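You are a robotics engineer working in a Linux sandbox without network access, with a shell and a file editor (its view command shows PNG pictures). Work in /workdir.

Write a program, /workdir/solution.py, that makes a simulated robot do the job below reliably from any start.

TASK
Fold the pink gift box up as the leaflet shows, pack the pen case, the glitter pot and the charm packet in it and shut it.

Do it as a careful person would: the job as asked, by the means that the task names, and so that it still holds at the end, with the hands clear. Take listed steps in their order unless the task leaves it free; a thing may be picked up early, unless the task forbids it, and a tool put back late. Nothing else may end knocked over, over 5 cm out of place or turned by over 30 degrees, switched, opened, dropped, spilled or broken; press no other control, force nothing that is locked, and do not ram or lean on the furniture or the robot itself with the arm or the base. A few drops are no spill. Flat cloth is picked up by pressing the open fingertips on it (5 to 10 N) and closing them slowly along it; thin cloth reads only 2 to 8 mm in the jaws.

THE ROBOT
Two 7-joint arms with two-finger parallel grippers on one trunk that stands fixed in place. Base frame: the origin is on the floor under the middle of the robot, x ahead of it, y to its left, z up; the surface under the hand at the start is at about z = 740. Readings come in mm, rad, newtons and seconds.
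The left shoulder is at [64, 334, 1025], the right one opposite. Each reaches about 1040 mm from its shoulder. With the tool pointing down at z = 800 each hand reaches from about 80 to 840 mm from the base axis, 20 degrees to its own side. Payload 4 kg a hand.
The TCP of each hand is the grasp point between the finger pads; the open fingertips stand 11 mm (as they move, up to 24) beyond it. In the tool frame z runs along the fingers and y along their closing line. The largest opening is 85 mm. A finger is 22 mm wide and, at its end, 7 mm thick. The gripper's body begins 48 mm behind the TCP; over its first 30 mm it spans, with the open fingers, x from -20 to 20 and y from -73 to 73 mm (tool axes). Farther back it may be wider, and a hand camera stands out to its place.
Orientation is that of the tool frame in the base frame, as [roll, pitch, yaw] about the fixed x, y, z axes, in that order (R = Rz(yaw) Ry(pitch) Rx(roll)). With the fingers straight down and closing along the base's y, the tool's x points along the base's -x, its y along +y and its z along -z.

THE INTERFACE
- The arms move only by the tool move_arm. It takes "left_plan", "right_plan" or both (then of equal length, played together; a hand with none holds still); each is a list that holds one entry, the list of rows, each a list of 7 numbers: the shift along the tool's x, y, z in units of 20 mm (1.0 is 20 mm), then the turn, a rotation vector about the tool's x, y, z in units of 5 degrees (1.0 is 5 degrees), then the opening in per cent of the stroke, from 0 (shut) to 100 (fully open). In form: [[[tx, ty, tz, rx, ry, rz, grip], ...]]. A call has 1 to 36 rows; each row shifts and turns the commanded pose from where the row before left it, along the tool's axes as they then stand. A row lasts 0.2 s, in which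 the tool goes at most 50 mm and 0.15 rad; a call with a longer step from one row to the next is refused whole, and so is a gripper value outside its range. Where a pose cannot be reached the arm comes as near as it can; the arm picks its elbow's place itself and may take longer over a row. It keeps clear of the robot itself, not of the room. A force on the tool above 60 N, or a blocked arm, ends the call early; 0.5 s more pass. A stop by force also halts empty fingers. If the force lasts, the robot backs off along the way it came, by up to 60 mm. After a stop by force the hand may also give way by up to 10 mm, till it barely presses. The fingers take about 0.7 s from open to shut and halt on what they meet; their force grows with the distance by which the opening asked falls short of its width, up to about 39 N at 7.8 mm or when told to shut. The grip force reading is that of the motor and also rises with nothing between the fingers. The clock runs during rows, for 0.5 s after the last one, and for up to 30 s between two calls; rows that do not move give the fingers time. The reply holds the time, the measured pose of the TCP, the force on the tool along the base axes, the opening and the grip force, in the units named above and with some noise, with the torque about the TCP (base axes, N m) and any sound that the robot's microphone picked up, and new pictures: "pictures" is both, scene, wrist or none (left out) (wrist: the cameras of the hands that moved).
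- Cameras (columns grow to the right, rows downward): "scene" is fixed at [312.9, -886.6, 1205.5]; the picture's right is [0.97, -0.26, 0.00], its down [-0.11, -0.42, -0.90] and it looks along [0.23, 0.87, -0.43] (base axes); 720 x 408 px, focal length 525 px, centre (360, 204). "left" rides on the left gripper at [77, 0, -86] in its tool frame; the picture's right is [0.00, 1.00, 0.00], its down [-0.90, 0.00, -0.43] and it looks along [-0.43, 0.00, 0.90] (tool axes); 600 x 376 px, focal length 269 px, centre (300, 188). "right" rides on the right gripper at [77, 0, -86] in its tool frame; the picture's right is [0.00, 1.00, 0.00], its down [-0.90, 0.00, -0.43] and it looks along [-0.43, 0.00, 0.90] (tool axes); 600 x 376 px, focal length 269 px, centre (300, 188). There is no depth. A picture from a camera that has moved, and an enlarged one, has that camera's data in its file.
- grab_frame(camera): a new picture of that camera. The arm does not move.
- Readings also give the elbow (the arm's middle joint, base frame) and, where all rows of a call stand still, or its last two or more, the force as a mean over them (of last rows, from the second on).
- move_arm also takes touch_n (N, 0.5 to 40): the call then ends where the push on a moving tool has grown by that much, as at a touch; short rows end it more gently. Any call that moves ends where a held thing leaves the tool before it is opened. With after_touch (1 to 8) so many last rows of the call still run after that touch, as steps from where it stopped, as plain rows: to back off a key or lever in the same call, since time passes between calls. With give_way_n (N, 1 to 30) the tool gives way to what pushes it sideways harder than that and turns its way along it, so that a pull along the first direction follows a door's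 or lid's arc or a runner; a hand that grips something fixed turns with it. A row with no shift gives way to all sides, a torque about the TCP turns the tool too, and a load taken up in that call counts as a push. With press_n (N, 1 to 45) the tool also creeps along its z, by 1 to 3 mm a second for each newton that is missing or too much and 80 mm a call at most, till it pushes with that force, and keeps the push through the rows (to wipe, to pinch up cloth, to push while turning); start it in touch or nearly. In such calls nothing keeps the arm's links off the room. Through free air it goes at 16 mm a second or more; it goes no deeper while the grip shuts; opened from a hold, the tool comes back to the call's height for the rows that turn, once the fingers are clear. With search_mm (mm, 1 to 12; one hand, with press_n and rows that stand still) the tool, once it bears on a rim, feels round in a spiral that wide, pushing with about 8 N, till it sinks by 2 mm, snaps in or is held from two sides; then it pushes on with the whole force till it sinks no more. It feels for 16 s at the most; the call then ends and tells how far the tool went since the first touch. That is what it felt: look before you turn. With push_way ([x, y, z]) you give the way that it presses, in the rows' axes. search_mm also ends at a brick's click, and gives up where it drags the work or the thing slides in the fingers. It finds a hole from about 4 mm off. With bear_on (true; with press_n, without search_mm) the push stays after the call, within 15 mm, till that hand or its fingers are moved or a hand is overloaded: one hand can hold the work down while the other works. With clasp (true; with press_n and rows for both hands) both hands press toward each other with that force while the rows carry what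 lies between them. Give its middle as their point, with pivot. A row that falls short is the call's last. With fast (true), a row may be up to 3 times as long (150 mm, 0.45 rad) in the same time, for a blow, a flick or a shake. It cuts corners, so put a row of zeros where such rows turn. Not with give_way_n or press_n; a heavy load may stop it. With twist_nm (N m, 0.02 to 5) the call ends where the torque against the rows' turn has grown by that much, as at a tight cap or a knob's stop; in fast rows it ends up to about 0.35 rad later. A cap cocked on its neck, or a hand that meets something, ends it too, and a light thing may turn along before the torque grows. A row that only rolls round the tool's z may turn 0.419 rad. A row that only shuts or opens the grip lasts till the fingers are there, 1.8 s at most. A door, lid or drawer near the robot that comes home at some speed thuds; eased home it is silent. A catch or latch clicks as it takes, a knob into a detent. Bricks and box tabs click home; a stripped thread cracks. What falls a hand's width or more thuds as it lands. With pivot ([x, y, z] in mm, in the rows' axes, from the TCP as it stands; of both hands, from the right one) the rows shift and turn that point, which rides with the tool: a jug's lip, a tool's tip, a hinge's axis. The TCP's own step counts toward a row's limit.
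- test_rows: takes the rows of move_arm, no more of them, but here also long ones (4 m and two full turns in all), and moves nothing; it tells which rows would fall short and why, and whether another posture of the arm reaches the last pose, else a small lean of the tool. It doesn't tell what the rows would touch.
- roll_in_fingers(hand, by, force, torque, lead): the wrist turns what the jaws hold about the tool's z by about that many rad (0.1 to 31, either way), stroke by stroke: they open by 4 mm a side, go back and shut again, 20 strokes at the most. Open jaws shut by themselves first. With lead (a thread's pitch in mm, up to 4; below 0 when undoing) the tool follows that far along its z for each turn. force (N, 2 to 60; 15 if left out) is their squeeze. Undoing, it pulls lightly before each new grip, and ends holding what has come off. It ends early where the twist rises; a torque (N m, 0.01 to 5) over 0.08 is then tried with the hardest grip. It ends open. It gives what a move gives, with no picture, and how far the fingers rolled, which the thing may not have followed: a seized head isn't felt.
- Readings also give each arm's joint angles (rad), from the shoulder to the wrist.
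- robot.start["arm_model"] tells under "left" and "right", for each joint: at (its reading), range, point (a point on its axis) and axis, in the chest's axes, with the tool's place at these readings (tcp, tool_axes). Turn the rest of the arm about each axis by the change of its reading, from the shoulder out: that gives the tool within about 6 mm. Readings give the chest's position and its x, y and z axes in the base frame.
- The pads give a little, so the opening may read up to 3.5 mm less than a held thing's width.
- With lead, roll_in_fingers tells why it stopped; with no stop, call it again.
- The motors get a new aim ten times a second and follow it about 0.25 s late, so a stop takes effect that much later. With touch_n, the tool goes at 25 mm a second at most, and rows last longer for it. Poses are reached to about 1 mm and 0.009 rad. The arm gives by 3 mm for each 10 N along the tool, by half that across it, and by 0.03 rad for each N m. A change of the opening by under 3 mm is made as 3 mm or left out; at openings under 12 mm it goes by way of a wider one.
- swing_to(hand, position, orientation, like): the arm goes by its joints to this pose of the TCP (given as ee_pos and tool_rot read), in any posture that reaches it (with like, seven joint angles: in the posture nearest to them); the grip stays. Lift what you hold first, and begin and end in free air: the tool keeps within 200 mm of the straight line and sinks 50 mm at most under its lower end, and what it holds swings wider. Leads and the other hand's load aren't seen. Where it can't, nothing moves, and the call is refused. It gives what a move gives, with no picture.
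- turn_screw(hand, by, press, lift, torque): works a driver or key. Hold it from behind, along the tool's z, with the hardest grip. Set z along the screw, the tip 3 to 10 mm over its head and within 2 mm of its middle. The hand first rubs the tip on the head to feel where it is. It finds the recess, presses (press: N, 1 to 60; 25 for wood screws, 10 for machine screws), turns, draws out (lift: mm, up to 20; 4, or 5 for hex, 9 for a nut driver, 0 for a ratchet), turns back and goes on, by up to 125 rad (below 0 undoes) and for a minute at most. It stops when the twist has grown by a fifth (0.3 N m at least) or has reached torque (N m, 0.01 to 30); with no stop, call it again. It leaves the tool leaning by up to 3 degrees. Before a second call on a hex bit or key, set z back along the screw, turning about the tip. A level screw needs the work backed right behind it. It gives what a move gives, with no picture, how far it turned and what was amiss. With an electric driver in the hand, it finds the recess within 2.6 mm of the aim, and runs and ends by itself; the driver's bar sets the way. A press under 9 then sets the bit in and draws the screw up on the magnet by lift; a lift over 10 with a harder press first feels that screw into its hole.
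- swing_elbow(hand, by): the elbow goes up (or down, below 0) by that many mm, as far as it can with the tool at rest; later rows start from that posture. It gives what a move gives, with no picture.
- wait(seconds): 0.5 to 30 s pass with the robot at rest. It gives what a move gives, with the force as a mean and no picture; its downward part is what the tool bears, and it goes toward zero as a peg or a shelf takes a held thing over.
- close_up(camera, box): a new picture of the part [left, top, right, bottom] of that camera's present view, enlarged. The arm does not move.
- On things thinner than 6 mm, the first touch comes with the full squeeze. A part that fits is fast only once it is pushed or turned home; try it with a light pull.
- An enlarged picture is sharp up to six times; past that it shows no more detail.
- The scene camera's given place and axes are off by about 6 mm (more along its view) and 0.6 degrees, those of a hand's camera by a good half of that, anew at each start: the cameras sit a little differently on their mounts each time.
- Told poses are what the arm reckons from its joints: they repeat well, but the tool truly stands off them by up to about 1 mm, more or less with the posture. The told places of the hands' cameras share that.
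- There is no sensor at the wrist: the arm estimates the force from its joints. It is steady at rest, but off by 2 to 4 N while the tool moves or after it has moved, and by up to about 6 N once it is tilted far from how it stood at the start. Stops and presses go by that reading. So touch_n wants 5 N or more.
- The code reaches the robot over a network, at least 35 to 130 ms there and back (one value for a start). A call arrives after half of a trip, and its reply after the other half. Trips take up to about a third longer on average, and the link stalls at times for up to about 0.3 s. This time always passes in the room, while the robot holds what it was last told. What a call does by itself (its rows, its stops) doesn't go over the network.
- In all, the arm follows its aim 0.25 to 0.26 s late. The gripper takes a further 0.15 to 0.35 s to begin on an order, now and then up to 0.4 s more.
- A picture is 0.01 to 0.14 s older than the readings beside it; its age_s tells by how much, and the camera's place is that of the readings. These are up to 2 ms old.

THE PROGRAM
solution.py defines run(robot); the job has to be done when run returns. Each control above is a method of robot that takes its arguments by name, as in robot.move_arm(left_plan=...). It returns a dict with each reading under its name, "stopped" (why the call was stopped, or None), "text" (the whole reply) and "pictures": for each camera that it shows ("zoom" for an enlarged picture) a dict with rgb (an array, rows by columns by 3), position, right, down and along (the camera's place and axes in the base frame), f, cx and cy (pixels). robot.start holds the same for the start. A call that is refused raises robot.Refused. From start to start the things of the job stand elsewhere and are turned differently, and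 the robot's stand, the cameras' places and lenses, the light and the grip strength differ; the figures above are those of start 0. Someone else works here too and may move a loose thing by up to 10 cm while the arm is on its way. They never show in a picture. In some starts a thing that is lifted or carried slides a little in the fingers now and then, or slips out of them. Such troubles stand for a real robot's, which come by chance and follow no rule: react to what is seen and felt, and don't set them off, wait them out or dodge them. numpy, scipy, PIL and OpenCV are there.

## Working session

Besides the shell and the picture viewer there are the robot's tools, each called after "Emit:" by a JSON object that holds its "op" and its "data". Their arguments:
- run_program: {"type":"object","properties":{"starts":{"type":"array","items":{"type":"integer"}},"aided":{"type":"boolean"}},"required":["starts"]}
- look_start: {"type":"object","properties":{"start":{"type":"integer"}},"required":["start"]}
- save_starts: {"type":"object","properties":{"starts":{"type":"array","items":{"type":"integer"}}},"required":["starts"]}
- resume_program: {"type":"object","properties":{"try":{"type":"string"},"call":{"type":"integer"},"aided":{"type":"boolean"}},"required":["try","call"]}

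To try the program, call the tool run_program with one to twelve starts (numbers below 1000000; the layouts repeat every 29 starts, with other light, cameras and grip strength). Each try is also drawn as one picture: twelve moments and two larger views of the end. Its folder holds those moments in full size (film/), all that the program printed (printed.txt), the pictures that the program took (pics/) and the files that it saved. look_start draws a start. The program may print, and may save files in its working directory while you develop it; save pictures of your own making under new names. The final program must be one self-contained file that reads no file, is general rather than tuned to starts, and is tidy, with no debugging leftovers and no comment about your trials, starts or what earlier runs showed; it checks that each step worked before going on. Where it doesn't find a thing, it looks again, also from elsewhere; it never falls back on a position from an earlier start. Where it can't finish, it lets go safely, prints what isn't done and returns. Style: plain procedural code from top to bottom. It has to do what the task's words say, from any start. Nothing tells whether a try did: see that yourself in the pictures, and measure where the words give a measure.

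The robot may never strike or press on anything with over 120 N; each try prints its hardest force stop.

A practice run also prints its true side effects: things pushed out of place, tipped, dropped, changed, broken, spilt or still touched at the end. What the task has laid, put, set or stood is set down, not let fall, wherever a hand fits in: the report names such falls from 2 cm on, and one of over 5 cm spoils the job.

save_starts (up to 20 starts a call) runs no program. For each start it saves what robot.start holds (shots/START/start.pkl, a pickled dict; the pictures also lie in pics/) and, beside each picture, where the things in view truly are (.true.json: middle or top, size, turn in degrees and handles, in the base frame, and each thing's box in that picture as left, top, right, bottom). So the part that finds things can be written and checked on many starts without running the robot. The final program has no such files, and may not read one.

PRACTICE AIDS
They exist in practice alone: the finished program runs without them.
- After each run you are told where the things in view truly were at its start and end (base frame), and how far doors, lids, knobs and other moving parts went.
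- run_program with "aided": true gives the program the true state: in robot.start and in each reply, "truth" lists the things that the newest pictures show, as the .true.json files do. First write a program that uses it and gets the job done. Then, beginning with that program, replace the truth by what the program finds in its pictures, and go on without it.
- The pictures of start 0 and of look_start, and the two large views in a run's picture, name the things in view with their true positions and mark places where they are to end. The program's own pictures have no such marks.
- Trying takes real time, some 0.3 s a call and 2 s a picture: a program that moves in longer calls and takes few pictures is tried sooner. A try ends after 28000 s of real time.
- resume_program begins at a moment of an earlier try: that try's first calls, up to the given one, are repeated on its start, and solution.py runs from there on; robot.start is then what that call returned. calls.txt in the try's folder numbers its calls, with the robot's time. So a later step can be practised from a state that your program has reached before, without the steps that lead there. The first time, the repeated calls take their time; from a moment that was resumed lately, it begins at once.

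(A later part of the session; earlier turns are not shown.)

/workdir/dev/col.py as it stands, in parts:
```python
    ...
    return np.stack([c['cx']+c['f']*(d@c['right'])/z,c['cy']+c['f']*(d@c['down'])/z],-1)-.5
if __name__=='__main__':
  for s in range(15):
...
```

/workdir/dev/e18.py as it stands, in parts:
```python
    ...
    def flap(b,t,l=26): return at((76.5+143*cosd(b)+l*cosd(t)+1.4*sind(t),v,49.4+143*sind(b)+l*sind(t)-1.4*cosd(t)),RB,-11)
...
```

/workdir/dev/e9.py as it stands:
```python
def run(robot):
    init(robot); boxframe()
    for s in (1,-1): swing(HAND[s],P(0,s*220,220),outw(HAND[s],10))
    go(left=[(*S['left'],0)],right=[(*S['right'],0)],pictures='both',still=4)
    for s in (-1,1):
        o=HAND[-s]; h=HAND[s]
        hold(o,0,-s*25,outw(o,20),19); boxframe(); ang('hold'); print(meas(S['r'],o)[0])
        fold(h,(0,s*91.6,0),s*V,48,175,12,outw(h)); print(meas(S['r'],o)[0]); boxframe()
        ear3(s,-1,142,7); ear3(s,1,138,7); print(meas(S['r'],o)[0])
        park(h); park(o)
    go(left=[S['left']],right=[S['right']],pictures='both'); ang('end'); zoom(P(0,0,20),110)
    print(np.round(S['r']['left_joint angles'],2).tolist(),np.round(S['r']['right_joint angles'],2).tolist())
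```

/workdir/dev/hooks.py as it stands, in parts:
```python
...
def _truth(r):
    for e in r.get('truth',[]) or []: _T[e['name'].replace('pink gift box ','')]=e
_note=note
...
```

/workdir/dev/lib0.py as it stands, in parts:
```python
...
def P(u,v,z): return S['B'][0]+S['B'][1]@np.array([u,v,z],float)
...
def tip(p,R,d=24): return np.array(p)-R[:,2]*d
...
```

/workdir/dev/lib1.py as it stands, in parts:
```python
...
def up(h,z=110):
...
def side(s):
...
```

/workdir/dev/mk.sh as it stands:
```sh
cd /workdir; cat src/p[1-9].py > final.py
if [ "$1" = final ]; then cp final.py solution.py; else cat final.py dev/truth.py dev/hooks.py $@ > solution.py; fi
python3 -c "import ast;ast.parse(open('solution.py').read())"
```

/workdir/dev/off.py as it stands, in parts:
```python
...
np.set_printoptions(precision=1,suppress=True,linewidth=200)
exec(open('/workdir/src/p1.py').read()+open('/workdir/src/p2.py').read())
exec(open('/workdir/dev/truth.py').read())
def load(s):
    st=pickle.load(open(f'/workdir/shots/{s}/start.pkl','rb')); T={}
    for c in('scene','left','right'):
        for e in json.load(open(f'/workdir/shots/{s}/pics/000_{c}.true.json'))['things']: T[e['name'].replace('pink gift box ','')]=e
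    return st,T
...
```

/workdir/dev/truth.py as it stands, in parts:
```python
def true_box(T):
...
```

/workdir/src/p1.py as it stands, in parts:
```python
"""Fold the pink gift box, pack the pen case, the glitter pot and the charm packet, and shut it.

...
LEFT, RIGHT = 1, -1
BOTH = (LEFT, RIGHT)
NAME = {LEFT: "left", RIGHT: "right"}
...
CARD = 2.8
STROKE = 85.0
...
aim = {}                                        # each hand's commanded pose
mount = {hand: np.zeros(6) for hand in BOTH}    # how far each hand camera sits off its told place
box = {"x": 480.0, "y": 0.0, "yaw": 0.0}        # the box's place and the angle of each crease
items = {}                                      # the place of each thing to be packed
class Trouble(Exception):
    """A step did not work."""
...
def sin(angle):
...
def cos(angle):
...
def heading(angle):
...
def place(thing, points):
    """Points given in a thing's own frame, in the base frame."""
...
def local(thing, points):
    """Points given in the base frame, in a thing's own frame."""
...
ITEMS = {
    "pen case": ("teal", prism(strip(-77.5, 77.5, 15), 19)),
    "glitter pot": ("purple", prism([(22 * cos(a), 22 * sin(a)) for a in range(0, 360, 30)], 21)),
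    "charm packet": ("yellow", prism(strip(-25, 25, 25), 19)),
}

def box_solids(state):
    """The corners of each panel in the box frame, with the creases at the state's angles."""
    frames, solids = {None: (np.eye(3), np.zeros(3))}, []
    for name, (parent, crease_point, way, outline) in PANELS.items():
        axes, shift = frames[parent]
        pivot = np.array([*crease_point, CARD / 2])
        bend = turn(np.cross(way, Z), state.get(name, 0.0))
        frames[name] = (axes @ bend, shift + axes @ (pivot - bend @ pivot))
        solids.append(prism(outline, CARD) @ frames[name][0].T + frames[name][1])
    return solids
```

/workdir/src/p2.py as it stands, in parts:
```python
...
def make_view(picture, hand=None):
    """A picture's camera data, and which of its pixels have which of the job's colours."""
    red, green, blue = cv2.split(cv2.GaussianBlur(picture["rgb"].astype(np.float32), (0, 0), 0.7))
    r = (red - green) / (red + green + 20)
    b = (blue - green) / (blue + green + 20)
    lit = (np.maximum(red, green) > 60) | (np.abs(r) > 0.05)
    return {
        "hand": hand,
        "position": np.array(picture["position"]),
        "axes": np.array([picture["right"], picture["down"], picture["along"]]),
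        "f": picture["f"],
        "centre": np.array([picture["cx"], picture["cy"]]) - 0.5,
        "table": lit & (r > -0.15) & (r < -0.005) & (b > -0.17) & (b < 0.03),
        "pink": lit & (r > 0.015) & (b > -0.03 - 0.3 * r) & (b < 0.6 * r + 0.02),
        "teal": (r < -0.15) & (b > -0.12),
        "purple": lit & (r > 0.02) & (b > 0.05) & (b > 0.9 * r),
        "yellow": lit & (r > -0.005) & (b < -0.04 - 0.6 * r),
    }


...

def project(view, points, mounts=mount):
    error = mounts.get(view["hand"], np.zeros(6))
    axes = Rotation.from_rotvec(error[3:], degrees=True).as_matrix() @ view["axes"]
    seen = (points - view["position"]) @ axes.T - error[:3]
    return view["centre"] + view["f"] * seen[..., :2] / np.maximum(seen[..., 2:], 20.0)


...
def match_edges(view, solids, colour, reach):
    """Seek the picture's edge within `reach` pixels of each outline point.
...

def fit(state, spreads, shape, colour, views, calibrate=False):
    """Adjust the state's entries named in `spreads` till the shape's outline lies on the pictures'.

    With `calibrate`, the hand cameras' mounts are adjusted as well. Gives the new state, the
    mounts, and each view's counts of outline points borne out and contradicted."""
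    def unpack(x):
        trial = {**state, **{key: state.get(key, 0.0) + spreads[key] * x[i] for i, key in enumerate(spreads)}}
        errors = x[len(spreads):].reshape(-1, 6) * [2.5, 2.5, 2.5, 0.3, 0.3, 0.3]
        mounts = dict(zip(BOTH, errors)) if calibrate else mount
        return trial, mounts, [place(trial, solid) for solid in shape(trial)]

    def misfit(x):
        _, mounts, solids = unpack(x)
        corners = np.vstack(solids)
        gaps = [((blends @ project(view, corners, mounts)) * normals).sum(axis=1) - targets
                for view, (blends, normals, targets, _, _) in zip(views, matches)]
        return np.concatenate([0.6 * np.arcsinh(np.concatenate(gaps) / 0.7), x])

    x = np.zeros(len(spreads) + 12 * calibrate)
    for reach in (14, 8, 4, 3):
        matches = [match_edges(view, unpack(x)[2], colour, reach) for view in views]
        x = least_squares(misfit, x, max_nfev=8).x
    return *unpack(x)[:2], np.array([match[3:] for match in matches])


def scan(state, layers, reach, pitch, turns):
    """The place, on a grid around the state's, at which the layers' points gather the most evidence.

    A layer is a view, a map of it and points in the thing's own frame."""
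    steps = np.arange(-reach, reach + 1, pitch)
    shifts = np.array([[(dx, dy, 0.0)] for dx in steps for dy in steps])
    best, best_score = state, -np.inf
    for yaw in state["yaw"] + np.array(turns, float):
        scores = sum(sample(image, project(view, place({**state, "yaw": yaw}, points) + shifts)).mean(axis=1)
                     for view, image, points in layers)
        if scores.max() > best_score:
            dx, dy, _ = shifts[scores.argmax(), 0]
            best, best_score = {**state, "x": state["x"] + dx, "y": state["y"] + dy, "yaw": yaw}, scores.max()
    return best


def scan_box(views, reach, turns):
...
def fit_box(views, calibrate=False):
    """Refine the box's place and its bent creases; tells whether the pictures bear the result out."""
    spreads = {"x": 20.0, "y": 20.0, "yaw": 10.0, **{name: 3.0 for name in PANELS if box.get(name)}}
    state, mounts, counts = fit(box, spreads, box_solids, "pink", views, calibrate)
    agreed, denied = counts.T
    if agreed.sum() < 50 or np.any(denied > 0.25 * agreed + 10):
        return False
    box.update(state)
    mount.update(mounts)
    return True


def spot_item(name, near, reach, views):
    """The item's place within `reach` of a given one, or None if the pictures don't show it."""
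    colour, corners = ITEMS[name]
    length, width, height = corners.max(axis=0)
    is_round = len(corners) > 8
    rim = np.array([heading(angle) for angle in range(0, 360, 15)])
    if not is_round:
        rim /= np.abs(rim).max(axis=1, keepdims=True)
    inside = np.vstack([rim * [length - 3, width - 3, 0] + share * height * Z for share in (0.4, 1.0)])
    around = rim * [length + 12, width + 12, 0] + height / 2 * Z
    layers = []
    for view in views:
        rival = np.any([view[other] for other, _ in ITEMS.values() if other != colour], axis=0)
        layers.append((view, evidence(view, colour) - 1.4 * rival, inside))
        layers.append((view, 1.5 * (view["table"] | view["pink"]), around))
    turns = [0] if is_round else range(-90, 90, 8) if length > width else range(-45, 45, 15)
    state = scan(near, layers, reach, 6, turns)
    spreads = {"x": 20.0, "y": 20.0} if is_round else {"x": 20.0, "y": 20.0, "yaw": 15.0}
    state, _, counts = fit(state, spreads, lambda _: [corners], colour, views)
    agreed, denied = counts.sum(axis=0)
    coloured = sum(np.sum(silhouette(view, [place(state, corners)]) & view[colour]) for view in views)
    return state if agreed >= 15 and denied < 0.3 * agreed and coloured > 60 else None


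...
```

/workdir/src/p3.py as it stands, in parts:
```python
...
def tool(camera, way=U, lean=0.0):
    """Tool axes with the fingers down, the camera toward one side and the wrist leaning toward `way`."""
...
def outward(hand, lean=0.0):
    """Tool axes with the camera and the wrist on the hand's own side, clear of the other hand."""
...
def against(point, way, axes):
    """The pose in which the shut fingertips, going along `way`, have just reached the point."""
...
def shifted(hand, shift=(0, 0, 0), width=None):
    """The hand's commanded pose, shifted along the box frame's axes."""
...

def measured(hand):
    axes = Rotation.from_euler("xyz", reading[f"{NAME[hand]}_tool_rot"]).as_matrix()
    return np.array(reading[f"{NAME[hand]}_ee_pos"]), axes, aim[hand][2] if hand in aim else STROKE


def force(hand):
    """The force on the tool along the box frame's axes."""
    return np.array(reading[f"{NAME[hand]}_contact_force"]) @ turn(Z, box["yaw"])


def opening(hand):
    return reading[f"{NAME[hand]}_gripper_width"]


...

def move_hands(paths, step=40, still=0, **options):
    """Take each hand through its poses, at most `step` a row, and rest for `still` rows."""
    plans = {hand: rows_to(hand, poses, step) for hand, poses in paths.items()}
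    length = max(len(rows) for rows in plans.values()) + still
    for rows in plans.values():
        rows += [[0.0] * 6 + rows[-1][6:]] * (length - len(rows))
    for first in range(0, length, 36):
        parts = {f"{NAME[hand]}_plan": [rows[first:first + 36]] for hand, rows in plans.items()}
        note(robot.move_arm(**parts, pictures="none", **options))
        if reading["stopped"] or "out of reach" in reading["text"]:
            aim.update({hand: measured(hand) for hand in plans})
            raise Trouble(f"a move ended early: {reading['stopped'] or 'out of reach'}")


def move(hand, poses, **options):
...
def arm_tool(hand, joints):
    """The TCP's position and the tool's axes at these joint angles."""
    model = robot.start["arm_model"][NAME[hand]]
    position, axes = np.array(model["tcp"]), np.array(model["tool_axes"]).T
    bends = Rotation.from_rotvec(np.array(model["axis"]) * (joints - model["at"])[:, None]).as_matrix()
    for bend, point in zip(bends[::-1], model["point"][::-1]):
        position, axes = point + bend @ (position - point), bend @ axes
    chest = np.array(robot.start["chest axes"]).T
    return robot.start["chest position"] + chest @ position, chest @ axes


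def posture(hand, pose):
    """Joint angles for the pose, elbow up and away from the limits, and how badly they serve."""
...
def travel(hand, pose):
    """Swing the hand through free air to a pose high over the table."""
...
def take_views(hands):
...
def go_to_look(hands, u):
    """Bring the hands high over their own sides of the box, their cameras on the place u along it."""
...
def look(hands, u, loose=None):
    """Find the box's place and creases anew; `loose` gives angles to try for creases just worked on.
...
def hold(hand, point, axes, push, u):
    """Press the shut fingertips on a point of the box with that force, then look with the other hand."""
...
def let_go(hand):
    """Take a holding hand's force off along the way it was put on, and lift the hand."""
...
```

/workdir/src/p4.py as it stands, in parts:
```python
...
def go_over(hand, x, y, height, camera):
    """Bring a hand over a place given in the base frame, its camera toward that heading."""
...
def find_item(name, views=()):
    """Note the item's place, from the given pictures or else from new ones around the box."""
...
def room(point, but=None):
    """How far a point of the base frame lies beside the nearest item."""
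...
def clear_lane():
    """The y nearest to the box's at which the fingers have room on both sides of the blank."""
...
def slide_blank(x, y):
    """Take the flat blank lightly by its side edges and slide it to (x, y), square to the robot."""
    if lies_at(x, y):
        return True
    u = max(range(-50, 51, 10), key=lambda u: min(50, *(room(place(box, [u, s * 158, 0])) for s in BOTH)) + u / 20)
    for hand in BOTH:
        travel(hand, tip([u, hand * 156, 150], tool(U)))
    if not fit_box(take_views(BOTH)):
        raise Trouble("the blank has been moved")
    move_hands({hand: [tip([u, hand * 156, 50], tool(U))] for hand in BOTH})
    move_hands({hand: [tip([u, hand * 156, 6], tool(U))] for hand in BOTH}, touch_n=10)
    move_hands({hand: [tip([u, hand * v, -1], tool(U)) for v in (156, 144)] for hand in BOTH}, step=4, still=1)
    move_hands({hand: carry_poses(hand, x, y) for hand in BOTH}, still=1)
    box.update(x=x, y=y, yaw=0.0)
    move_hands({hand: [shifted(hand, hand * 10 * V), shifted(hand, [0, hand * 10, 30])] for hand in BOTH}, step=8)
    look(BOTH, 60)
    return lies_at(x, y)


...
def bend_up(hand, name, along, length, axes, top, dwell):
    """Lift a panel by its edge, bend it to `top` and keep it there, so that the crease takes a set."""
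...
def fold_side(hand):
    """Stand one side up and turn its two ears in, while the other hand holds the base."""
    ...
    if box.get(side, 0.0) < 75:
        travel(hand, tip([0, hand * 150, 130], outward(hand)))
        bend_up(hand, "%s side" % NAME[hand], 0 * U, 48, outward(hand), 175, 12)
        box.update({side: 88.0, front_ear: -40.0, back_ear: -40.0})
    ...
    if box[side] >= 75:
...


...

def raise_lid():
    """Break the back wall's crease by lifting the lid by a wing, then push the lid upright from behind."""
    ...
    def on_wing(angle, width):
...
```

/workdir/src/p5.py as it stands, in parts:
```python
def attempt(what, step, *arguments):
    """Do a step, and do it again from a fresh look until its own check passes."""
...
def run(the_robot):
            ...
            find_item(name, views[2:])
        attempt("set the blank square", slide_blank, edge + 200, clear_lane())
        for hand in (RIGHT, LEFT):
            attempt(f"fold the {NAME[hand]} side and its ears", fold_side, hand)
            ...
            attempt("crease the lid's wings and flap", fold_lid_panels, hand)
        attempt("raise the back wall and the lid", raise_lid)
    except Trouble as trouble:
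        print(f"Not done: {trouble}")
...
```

View /workdir/pics/a.png

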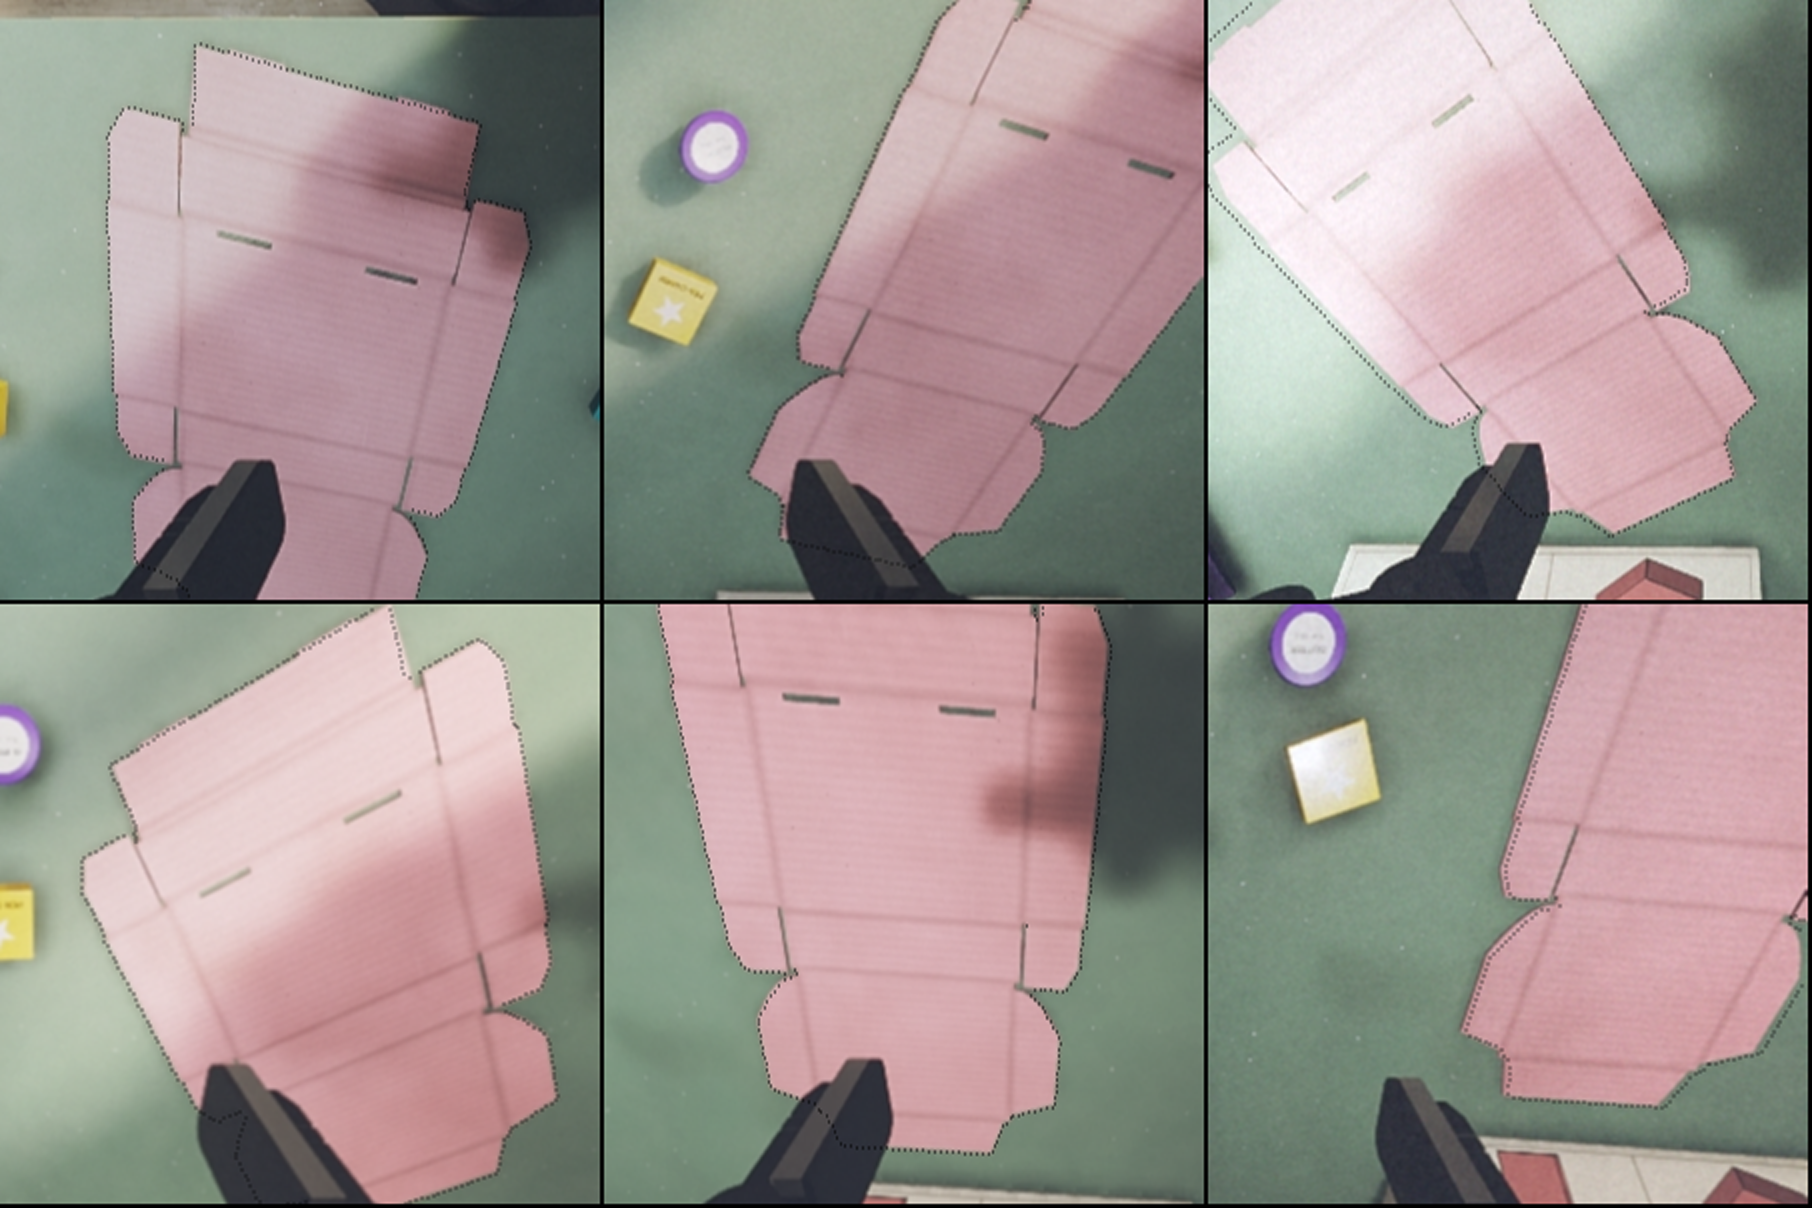

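```bash
cd /workdir && python3 - <<'E'
s=open('src/p2.py').read()
s=s.replace('''        "hand": hand,
''','''        "hand": hand,
        "mount": mount.get(hand, np.zeros(6)),
''')
s=s.replace('''def project(view, points, mounts=mount):
    error = mounts.get(view["hand"], np.zeros(6))
    axes = Rotation.from_rotvec(error[3:], degrees=True).as_matrix() @ view["axes"]
    seen = (points - view["position"]) @ axes.T - error[:3]
''','''def project(view, points):
    axes = Rotation.from_rotvec(view["mount"][3:], degrees=True).as_matrix() @ view["axes"]
    seen = (points - view["position"]) @ axes.T - view["mount"][:3]
''')
a=s.index('def fit(state'); b=s.index('def scan(state')
s=s[:a]+'''def fit(state, spreads, shape, colour, views, calibrate=False):
    """Adjust the state's entries named in `spreads` till the shape's outline lies on the pictures'.

    With `calibrate`, the hand cameras' mounts are adjusted as well. Gives the new state, the
    views, and each view's counts of outline points borne out and contradicted."""
    def unpack(x):
        trial = {**state, **{key: state[key] + spreads[key] * x[i] for i, key in enumerate(spreads)}}
        mounts = dict(zip(BOTH, x[len(spreads):].reshape(-1, 6) * [2.5, 2.5, 2.5, 0.3, 0.3, 0.3]))
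        seen = [{**view, "mount": mounts.get(view["hand"], view["mount"])} for view in views]
        return trial, seen, [place(trial, solid) for solid in shape(trial)]

    def misfit(x):
        _, seen, solids = unpack(x)
        corners = np.vstack(solids)
        gaps = [((blends @ project(view, corners)) * normals).sum(axis=1) - targets
                for view, (blends, normals, targets, _, _) in zip(seen, matches)]
        return np.concatenate([0.6 * np.arcsinh(np.concatenate(gaps) / 0.7), x])

    x = np.zeros(len(spreads) + 12 * calibrate)
    for reach in (14, 8, 4, 3):
        _, seen, solids = unpack(x)
        matches = [match_edges(view, solids, colour, reach) for view in seen]
        x = least_squares(misfit, x, max_nfev=12).x
    return *unpack(x)[:2], np.array([match[3:] for match in matches])


'''+s[b:]
s=s.replace('''    state, mounts, counts = fit(box''','''    state, views, counts = fit(box''').replace('''    mount.update(mounts)
''','''    for view in views:
        mount[view["hand"]][:] = view["mount"]
''')
open('src/p2.py','w').write(s)
E
cat > dev/t.py <<'E'
exec(open('/workdir/dev/off.py').read())
for s in range(15):
    st,T=load(s); tb=true_box(T); P=st['pictures']
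    for h in BOTH: mount[h]=np.zeros(6)
    vs=[make_view(P['left'],1),make_view(P['right'],-1),make_view(P['scene'])]
    box.clear(); box.update(x=480.,y=0.,yaw=0.); t=time.time()
    scan_box(vs,260,range(-72,73,6)); t1=time.time()-t
    state,m,c=fit(box,{'x':20,'y':20,'yaw':10},box_solids,'pink',vs[:2],True)
    print(s,np.array([state[k]-tb[k] for k in('x','y','yaw')]),m[0]['mount'],m[1]['mount'],c.tolist())
E
python3 dev/t.py
```

```text
0 [-3.8 -1.   0.2] [-1.1 -0.8  3.9 -0.6  0.1 -0.2] [ 1.1 -1.5  1.5 -0.2 -0.   0.3] [[258, 3], [182, 3]]
1 [-1.3  1.   0.1] [-0.  -0.6  3.9 -0.2 -0.2 -0.2] [-0.  -1.4  0.5 -0.1 -0.1  0.2] [[210, 5], [275, 2]]
2 [-2.8 -0.7  0.4] [-1.7 -0.  -8.5  0.   1.  -0.1] [ 1.8  0.8  7.1 -0.1  0.4  0.3] [[235, 1], [244, 2]]
3 [ 4.2 -0.5  0.1] [-1.5 -0.1  1.8  0.   0.1 -0.3] [ 1.3  0.1 -1.4  0.3 -0.4  0.2] [[221, 0], [163, 2]]
4 [ 2.1 -1.8  0. ] [ 2.1  1.  -6.7  0.1  0.5  0.2] [-1.9  0.8  2.9  0.4  0.3 -0. ] [[234, 0], [180, 0]]
5 [ 0.8 -2.1  0. ] [-2.  -1.  -1.1  0.   0.2  0.2] [ 1.9 -0.3  3.8 -0.   0.3 -0.2] [[211, 0], [201, 3]]
6 [-3.9  1.5  0.1] [-2.3 -2.3  2.   0.3  0.2  0.2] [ 2.4 -1.3  5.7 -0.3  0.1 -0.2] [[254, 4], [250, 10]]
7 [1.6 1.5 0.1] [ 0.1  0.   0.5 -0.2  0.2 -0.1] [-0.1 -0.5  0.8 -0.1  0.1  0.3] [[255, 0], [204, 2]]
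8 [-1.5 -1.  -0.1] [-3.7 -0.7  4.5 -0.2 -0.2  0.1] [ 3.6 -1.9  1.  -0.4  0.2  0. ] [[262, 2], [170, 0]]
9 [-6.9  1.2  0.1] [-3.6 -4.9  9.7 -0.2 -0.3 -0.3] [ 3.7 -1.3  4.3 -0.3 -0.   0. ] [[261, 5], [144, 5]]
10 [-0.6 -2.2 -0. ] [-1.4  0.9 -1.9 -0.1  0.5  0.3] [ 1.6 -1.   2.4 -0.2  0.2  0. ] [[214, 4], [206, 6]]
11 [ 0.6  0.7 -0.2] [-2.3  0.2  6.5 -0.1  0.2  0.1] [ 2.3 -2.3 -1.9 -0.2 -0.3  0.1] [[234, 8], [140, 0]]
12 [ 1.1 -0.1 -0.2] [-3.8  0.9  2.4  0.4  0.2 -0.1] [ 3.8 -1.8 -0.6  0.1 -0.3  0.3] [[220, 7], [172, 3]]
13 [-3.8  0.8  0.1] [ 0.6 -1.7  3.  -0.2 -0.1 -0.2] [-0.7  0.1  0.5 -0.1  0.2  0.2] [[197, 1], [191, 1]]
14 [-2.8 -4.  -0. ] [-1.4 -1.5  3.3 -0.3  0.1 -0.3] [ 1.5 -1.1  2.3 -0.3  0.   0.3] [[215, 4], [187, 10]]
```

```bash
cd /workdir && sed -i 's/\* \[2.5, 2.5, 2.5, 0.3, 0.3, 0.3\]/* [3.0, 3.0, 6.0, 0.4, 0.4, 0.4]/' src/p2.py && cat > dev/dry.py <<'E'
# dry run: checks reach (wrist distance) and wrist roll for every commanded pose
import sys,pickle,json,numpy as np,traceback,inspect
src=''.join(open(f'/workdir/src/p{i}.py').read() for i in range(1,10) if __import__('os').path.exists(f'/workdir/src/p{i}.py'))
def dry(x0,y0,yaw,its,edge,tag):
    G={}; exec(src,G); st=pickle.load(open('/workdir/shots/12/start.pkl','rb'))
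    Rot=G['Rotation']; worst={}; Q={1:np.array(st['left_joint angles']),-1:np.array(st['right_joint angles'])}
    lim=np.array(st['arm_model']['left']['range'])
    def where():
        n=[f.function for f in inspect.stack()[2:] if f.filename=='<string>' and f.function not in('move','move_hands','travel','rise','<listcomp>','attempt','run','<lambda>')]
        return '/'.join(n[::-1])
    def check(h,p,R,w):
        d=p-310*R[:,2]-np.array([64,h*334,1025]); r=np.linalg.norm(d)
        az=np.degrees(np.arctan2(R[1,0],R[0,0])-np.arctan2(-d[1],-d[0])); az=abs((az+180)%360-180)
        for k,bad,val in(('far',r>722,r),('near',r<280,-r),('roll',az<22,-az)):
            if bad: worst[(w,h,k)]=max(worst.get((w,h,k),-1e9),round(val))
    class R:
        start=st; Refused=KeyError; pose={h:G['measured'].__call__ for h in ()}
        def reply(s):
            r={'text':'heard: click','stopped':None,'t':0}
            for h,n in G['NAME'].items():
                p,A,w=P[h]; r[n+'_ee_pos']=p; r[n+'_tool_rot']=Rot.from_matrix(A).as_euler('xyz'); r[n+'_gripper_width']=s.width or w
                r[n+'_contact_force']=[0,0,max(0,767-p[2])*2]
            return r
        width=0
        def move_arm(s,pictures=None,**k):
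            w=where()
            for h,n in G['NAME'].items():
                for row in k.get(n+'_plan',[[]])[0]:
                    assert np.linalg.norm(row[:3])<=2.5 and np.linalg.norm(row[3:6])*5<8.59 and 0<=row[6]<=100,row
                    json.dumps(row); p,A,_=P[h]; P[h]=(p+A@row[:3]*20,A@Rot.from_rotvec(np.array(row[3:6])*5,degrees=True).as_matrix(),row[6]*.85); check(h,*P[h][:2],w)
            C[0]+=1; return s.reply()
        def swing_to(s,hand,position,orientation,like):
            h=1 if hand=='left' else -1; P[h]=(np.array(position),Rot.from_euler('xyz',orientation).as_matrix(),P[h][2]); check(h,*P[h][:2],where()+'~'); C[0]+=1; return s.reply()
        def wait(s,seconds): return s.reply()
    C=[0]; rob=R()
    P={h:(np.array(st[n+'_ee_pos']),Rot.from_euler('xyz',st[n+'_tool_rot']).as_matrix(),85) for h,n in G['NAME'].items()}
    G['box'].update(x=x0,y=y0,yaw=yaw)
    G.update(take_views=lambda hs:[0]*len(hs),make_view=lambda *a:0,scan_box=lambda *a:0,scan_crease=lambda *a:0,fit_box=lambda *a,**k:True,table_edge=lambda v:edge,posture=lambda h,p:(np.zeros(7),0))
    def spot(name,near,reach,views):
        if reach<200: rob.width=2*G['ITEMS'][name][1][:,1].max(); return dict(near)
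        return dict(zip(('x','y','yaw'),its[name]))
    G['spot_item']=spot
    G['run'](rob); print(tag,(x0,y0,yaw),'calls',C[0],{f'{w}:{h}:{k}':abs(v) for (w,h,k),v in worst.items()})
if __name__=='__main__':
    for s in map(int,sys.argv[1:]):
        T={e['name']:e for c in('scene','left','right') for e in json.load(open(f'/workdir/shots/{s}/pics/000_{c}.true.json'))['things']}
        b=T['pink gift box']; x0,y0=b['centre'][:2]
        dry(x0,y0,b['yaw']+90,{n:(*T[n]['centre'][:2],T[n]['yaw']+(90 if n=='pen case' else 0)) for n in('pen case','glitter pot','charm packet')},x0-(254 if x0>560 else 240),s)
E
python3 dev/dry.py 12 2 3 6 9 11 13
```

```text
12 (439.0, -52.0, -4.0) calls 219 {'survey/go_to_look:-1:roll': 10}
2 (547.0, -166.0, 30.0) calls 229 {'survey/go_to_look:-1:roll': 10, 'raise_lid:-1:near': 235}
3 (399.0, -90.0, 6.0) calls 219 {'survey/go_to_look:-1:roll': 10, 'fold_side/bend_ear:-1:near': 249, 'raise_lid:-1:near': 248}
6 (594.0, 44.0, -24.0) calls 229 {'survey/go_to_look:-1:roll': 10}
9 (450.0, 100.0, 36.0) calls 219 {'survey/go_to_look:-1:roll': 10, 'fold_side/bend_ear:1:near': 275, 'raise_lid:1:near': 262}
11 (394.0, -50.0, -11.0) calls 219 {'survey/go_to_look:-1:roll': 10, 'fold_side/bend_ear:-1:near': 242, 'raise_lid:-1:near': 243}
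13 (433.0, 1.0, -13.0) calls 219 {'survey/go_to_look:-1:roll': 10}
```

```bash
cd /workdir && python3 - <<'E'
s=open('src/p4.py').read()
a=s.index('def raise_lid'); 
s=s[:a]+'''def on_wing(hand, angle, width):
    """The pose with the fingers astride the hand's wing when the back wall stands at that angle."""
    slope = 0.84 * angle
    point = [76.5 + 48 * cos(angle) + 70 * cos(slope) - 32 * sin(slope), hand * 86.7,
             1.4 + 48 * sin(angle) + 70 * sin(slope) + 32 * cos(slope)]
    return place(box, point), tool(U, U, 12 - slope), width


def lift_lid():
    """Lift the lid by a wing, which breaks the crease of the back wall and spares the lid's own."""
    hand = min(BOTH, key=lambda hand: max(posture(hand, on_wing(hand, angle, 0))[1] for angle in (0, 70)))
    hold(-hand, [-10, -hand * 30, CARD], outward(-hand, 20), 25, 120)
    travel(hand, tip([160, hand * 86.7, 130], tool(U), width=45))
    move(hand, [(place(box, [205, hand * 86.7, 85]), tool(U, U, 12), 45), on_wing(hand, 0, 45)], still=1)
    move(hand, [on_wing(hand, 0, 0)], still=3)
    move(hand, [on_wing(hand, angle, 0) for angle in np.linspace(3, 70, 18)], step=15)
    wait(4)
    move(hand, [on_wing(hand, 70, 45)], still=4)
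    move(hand, [shifted(hand, [-15, 0, 60]), (place(box, [120, hand * 150, 230]), tool(U), 45)])
    box["back wall"] = 23.0
    go_to_look([hand], 100)
    let_go(-hand)
    look(BOTH, 100, {"back wall": np.arange(0, 70, 2)})
    return box["back wall"] >= 14


def behind_lid(hand, angle):
    """The pose in which the fingers' side bears on the far edge of the lid when it stands at that angle."""
    return tip([76.5 + 190 * cos(angle), 0, max(190 * sin(angle) - 25, 10)], tool(U, hand * V, 10), x=-11)


def push_lid_up(hand, top):
    """Bring the fingers in from the side, behind the lid's far edge, and push the lid up to that angle."""
    start = box["back wall"] - 12
    position, axes, _ = behind_lid(hand, start)
    behind = local(box, position) + 12 * U
    travel(hand, tip([220, hand * 190, 200], axes))
    move(hand, [(place(box, behind + shift), axes, 0) for shift in (hand * 170 * V + 25 * Z, 25 * Z, 0 * Z)])
    move(hand, [behind_lid(hand, angle) for angle in np.linspace(start, top, 2 + int((top - start) / 6))], step=25)


def stand_back_wall():
    """Push the lid and the back wall past upright, so that they stay raised by themselves."""
    hand = box["near"]
    hold(-hand, [-10, -hand * 30, CARD], outward(-hand, 20), 25, 120)
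    push_lid_up(hand, 98)
    wait(8)
    move(hand, [behind_lid(hand, angle) for angle in np.linspace(90, 34, 7)], step=30)
    move(hand, [shifted(hand, [12, 0, 20]), shifted(hand, [12, hand * 170, 20]),
                tip([220, hand * 190, 200], aim[hand][1])])
    box["back wall"] = 44.0
    go_to_look([hand], 80)
    let_go(-hand)
    look(BOTH, 80, {"back wall": np.arange(0, 100, 2)})
    return box["back wall"] >= 30


# ---------------------------------------------------------------- packing

def park(hand):
    """Take a hand high and far out to its own side."""
    go_over(hand, 450, box["y"] + hand * 330, 280, 0)


def grip_turn(name, hand):
    """The heading for the camera and the lean toward it with which the hand best takes the item."""
    state = items[name]
    length, width, _ = ITEMS[name][1].max(axis=0)
    between = 15 if len(ITEMS[name][1]) > 8 else 180 if length > width else 90
    turns = (state["yaw"] + np.arange(0, 360, between) + 180) % 360 - 180
    ease = -hand * 60 if length > width else 0

    def awkwardness(choice):
        camera, lean = choice
        centre = place(state, [0, 0, 4])
        fingers = [centre + side * (width + 16) * heading(camera + 90) for side in BOTH]
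        space = min(min(room(finger, name), np.max(np.abs(local(box, finger))[:2] - [80, 94])) for finger in fingers)
        way = heading(camera - box["yaw"])
        strain = posture(hand, tip(local(box, centre), tool(way, way, lean)))[1]
        return max(22 - space, 0) + abs(camera - ease) / 30 + abs(lean) / 5 + 200 * strain

    return min(((camera, lean) for camera in turns if abs(camera - ease) <= 100 for lean in (0, 18, -18)),
               key=awkwardness)


def over_item(name, camera, lean, height, width):
    """The pose over the item's middle with the fingers' lowest corner at that height."""
    way = heading(camera - box["yaw"])
    point = local(box, place(items[name], [0, 0, height + 11 * abs(sin(lean))]))
    return tip(point, tool(way, way, lean), width=width)


def pick(name, hand):
    """Look at the item from close by, grip it and lift it a little. Gives the tool's lean."""
    width = 2 * ITEMS[name][1][:, 1].max()
    for _ in range(4):
        camera, lean = grip_turn(name, hand)
        travel(hand, over_item(name, camera, lean, 150, STROKE))
        views = take_views([hand])
        move(hand, [over_item(name, camera, lean, 60, STROKE)], still=1)
        near = take_views([hand])
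        found = spot_item(name, items[name], 18, views + near)
        if found and np.hypot(found["x"] - items[name]["x"], found["y"] - items[name]["y"]) < 12:
            break
        find_item(name, near)
    else:
        raise Trouble(f"the {name} does not keep its place")
    if len(ITEMS[name][1]) == 8:
        camera += (found["yaw"] - camera + 45) % 90 - 45
    items[name] = found
    move(hand, [over_item(name, camera, lean, 32, width + 22)], still=2)
    move(hand, [over_item(name, camera, lean, 3, width + 22)], touch_n=10)
    move(hand, [(*over_item(name, camera, lean, 3, width)[:2], width - 8)], still=4)
    if abs(opening(hand) - width + 2) > 5:
        raise Trouble(f"the {name} is not in the fingers")
    return lean


def set_down(hand, pose, width):
    """Lower what is held till it bears, and let go of it there, unless it met something higher up."""
    try:
        move(hand, [pose], touch_n=6)
    except Trouble:
        if aim[hand][0][2] - pose[0][2] > 14:
            raise
    move(hand, [shifted(hand, width=width + 9)], still=4)
    move(hand, [shifted(hand, 70 * Z)], step=15)


def lies_packed(name):
    """Whether the item's whole outline is within the box's walls."""
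    corners = local(box, place(items[name], ITEMS[name][1]))
    return np.all(np.abs(corners[:, :2] - [1, 0]) < [73, 91])


def pack(name):
    """Put one item at its place on the box's floor, and see that it lies there."""
    if lies_packed(name):
        return True
    hand = LEFT if items[name]["y"] > box["y"] else RIGHT
    length, half_width, _ = ITEMS[name][1].max(axis=0)
    width = 2 * half_width
    park(-hand)
    lean = pick(name, hand)
    gripped = aim[hand]
    way = -hand * V if length > half_width else U
    u, v = SPOTS[name]

    def in_box(height):
        return (*tip([u, v, height + 3 + 11 * abs(sin(lean))], tool(way, way, lean), width=width)[:2], gripped[2])

    move(hand, [shifted(hand, 64 * Z)], step=20)
    move(hand, [in_box(64)], step=25, still=1)
    if opening(hand) < width - 7:
        raise Trouble(f"the {name} has slipped from the fingers")
    set_down(hand, in_box(CARD - 1.5), width)
    x, y, _ = place(box, [u, v, 0])
    items[name] = {"x": x, "y": y, "z": CARD, "yaw": box["yaw"] + 90 * (length > half_width)}
    look(BOTH, 0)
    find_item(name, take_views(BOTH))
    return lies_packed(name)


# ---------------------------------------------------------------- shutting

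def on_lid(hand, angle, out):
    """The pose with the fingertips on the lid's outside, `out` from its crease, the back wall upright."""
    share = np.clip((angle - 100) / 30, 0, 1)
    point = [76.5 + out * cos(angle) + 1.4 * sin(angle), 0, 49.4 + out * sin(angle) - 1.4 * cos(angle)]
    return against(point, np.array([-sin(angle), 0, cos(angle)]), tool(U, hand * V + 1.5 * share * U, 10 + 8 * share))


def on_flap(lid, flap):
    """The pose with the fingertips on the flap's outside, for these slopes of the lid and of the flap."""
    point = [76.5 + 143 * cos(lid) + 26 * cos(flap) + 1.4 * sin(flap), 0,
             49.4 + 143 * sin(lid) + 26 * sin(flap) - 1.4 * cos(flap)]
    return tip(point, tool(-U, -U, 12), x=-11)


def shut_lid():
    """Swing the lid over with one hand, tuck its flap behind the front wall with the other, press it home."""
    rear, front = box["near"], -box["near"]
    front_axes, rear_axes = tool(-U, -U, 12), tool(U, rear * V, 10)
    hold(front, [-83, 0, 49], front_axes, 22, 80)
    front_axes, rear_axes = tool(-U, -U, 12), tool(U, rear * V, 10)
    push_lid_up(rear, 89)
    move(rear, [on_lid(rear, angle, np.interp(angle, [105, 140], [112, 90])) for angle in np.linspace(95, 140, 12)],
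         step=15, still=1)
    move(front, [tip([-100, 0, up], front_axes, x=-11) for up in (60, 105)], step=10)
    move(rear, [on_lid(rear, angle, out) for angle, out in np.linspace([143, 86], [158, 65], 6)], step=5, still=1)
    move(front, [on_flap(158, slope) for slope in np.linspace(195, 222, 5)], step=10, still=1)
    move(rear, [shifted(rear, [10, 0, 25])] + [tip([u, 0, up], rear_axes, x=-11) for u, up in ((95, 90), (90, 32))],
         step=15)
    move(rear, [tip([77, 0, 32], rear_axes, x=-11)], step=4, still=1)
    move(front, [on_flap(158, slope) for slope in np.linspace(226, 276, 15)], step=10, still=1)
    move(front, [on_flap(slope, 276) for slope in np.linspace(160, 167, 5)], still=1)
    move(front, [shifted(front, [-18, 0, 2]), shifted(front, [-18, 0, 45])], step=6)
    move(front, [against([-40, 0, up], -Z, front_axes) for up in (100, 70)], step=10)
    move(front, [against([-40, 0, 50], -Z, front_axes)], step=3, still=2)
    wait(8)
    move(front, [against([-40, 0, 60], -Z, front_axes), against([-90, 0, 130], -Z, front_axes)], step=8)
    move(rear, [shifted(rear, 10 * U), shifted(rear, [40, 0, 100])], step=8)
    box.update({"back wall": 90.0, "lid": 90.0, "lid flap": 88.0})
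    look(BOTH, 0, {"lid": np.arange(0, 96, 3)})
    return box["lid"] >= 84


'''
s=s.replace('''bend_up(hand, "%s side" % NAME[hand], 0 * U,''','''bend_up(hand, side, 0 * U,''')
open('src/p4.py','w').write(s)
s=open('src/p1.py').read()
s=s.replace('''

def box_solids''','''
# Where each is to lie in the box, as (u, v).
SPOTS = {"pen case": (38, 0), "glitter pot": (-22, 37), "charm packet": (-22, -31)}


def box_solids''')
open('src/p1.py','w').write(s)
s=open('src/p5.py').read()
s=s.replace('''        attempt("set the blank square", slide_blank, edge + 200, clear_lane())
''','''        farthest = place(box, np.vstack(box_solids(box)))[:, 0].max()
        attempt("set the blank square", slide_blank, max(min(405, farthest - 310), edge + 200), clear_lane())
''')
s=s.replace('''        attempt("raise the back wall and the lid", raise_lid)
''','''        attempt("lift the lid", lift_lid)
        attempt("stand the back wall up", stand_back_wall)
        for name in ITEMS:
            attempt(f"pack the {name}", pack, name)
        attempt("shut the lid", shut_lid)
''')
open('src/p5.py','w').write(s)
s=open('dev/dry.py').read()
s=s.replace(",posture=lambda h,p:(np.zeros(7),0))",")")
s=s.replace("        return dict(zip(('x','y','yaw'),its[name]))","        return dict(near) if name in G['items'] else dict(zip(('x','y','yaw'),its[name]))")
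s=s.replace("    G['spot_item']=spot","    G['spot_item']=spot; real=G['posture']; G['posture']=lambda h,p: (np.zeros(7),0) if inspect.stack()[1].function=='travel' else real(h,p)")
s=s.replace("if bad: worst","if bad and not w.startswith('survey/go_to_look'): worst")
open('dev/dry.py','w').write(s)
E
time python3 dev/dry.py 12 0 1 2 3 6 7 8 9 11 13 14
```

```text
12 (439.0, -52.0, -4.0) calls 303 {}
0 (453.0, -145.0, -14.0) calls 303 {'fold_side/bend_ear:-1:near': 260, 'lift_lid:1:far': 740}
1 (554.0, -119.0, -36.0) calls 313 {'slide_blank~:1:far': 725, 'lift_lid:1:far': 727}
2 (547.0, -166.0, 30.0) calls 313 {'lift_lid:-1:near': 246}
3 (399.0, -90.0, 6.0) calls 313 {}
6 (594.0, 44.0, -24.0) calls 313 {}
7 (502.0, -21.0, -31.0) calls 313 {'fold_lid_panels/set_crease/bend_up/bite:-1:far': 723}
8 (469.0, -149.0, -19.0) calls 313 {'fold_side/bend_ear:-1:near': 274, 'lift_lid:1:far': 743}
9 (450.0, 100.0, 36.0) calls 303 {'fold_side/bend_ear:1:near': 275}
11 (394.0, -50.0, -11.0) calls 313 {'fold_side/bend_ear:-1:near': 278}
13 (433.0, 1.0, -13.0) calls 313 {}
14 (401.0, 5.0, -10.0) calls 313 {}
real	1m13.359s
user	1m13.126s
sys	0m0.276s
```

```bash
cd /workdir && python3 - <<'E'
s=open('src/p4.py').read()
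s=s.replace('def on_wing(hand, angle, width):','def on_wing(hand, lean, angle, width=0.0):').replace('tool(U, U, 12 - slope), width','tool(U, U, lean - slope), width')
s=s.replace('''    hand = min(BOTH, key=lambda hand: max(posture(hand, on_wing(hand, angle, 0))[1] for angle in (0, 70)))
''','''    hand, lean = min(((hand, lean) for hand in BOTH for lean in (4, 14, 24)),
                     key=lambda way: max(posture(way[0], on_wing(*way, angle))[1] for angle in (0, 70)))
''')
s=s.replace('''tool(U, U, 12), 45), on_wing(hand, 0, 45)]''','''tool(U, U, lean), 45), on_wing(hand, lean, 0, 45)]''')
s=s.replace('on_wing(hand, 0, 0)','on_wing(hand, lean, 0)').replace('on_wing(hand, angle, 0) for angle in np.linspace','on_wing(hand, lean, angle) for angle in np.linspace').replace('on_wing(hand, 70, 45)','on_wing(hand, lean, 70, 45)')
open('src/p4.py','w').write(s)
s=open('src/p5.py').read()
s=s.replace('min(405, farthest','min(445, farthest')
open('src/p5.py','w').write(s)
import pickle,numpy as np
from scipy.spatial.transform import Rotation as R
st=pickle.load(open('shots/12/start.pkl','rb')); m=st['arm_model']['left']; P=np.array(m['point']); A=np.array(m['axis'])
print(P.round(), np.array(m['tcp'])-310*np.array(m['tool_axes'])[2])
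W=np.array(m['tcp'])-310*np.array(m['tool_axes'])[2]; S=np.array([64,334,0])
for q in (0.035,0.3,2.4,2.53): print(q,np.linalg.norm(P[3]+R.from_rotvec(A[3]*(q-m['at'][3])).apply(W-P[3])-S))
E
python3 dev/dry.py 0 1 2 8 9
```

```text
[[  60.  330. -128.]
 [  62.  335.    0.]
 [ 147.  311.  191.]
 [ 225.  277.  383.]
 [ 376.  137.  349.]
 [ 454.   68.  331.]
 [ 454.   68.  163.]] [454.372  68.117 331.1  ]
0.035 733.857620726563
0.3 725.4650412562104
2.4 280.8027181669704
2.53 240.07741551641945
0 (453.0, -145.0, -14.0) calls 313 {}
1 (554.0, -119.0, -36.0) calls 313 {'slide_blank~:1:far': 725}
2 (547.0, -166.0, 30.0) calls 313 {}
8 (469.0, -149.0, -19.0) calls 313 {}
9 (450.0, 100.0, 36.0) calls 313 {}
```

```bash
cd /workdir && sed -i 's/tip(\[u, hand \* 156, 150\], tool(U))/tip([u, hand * 156, 130], tool(U))/' src/p4.py && bash dev/mk.sh
```

```text
(no output)
```

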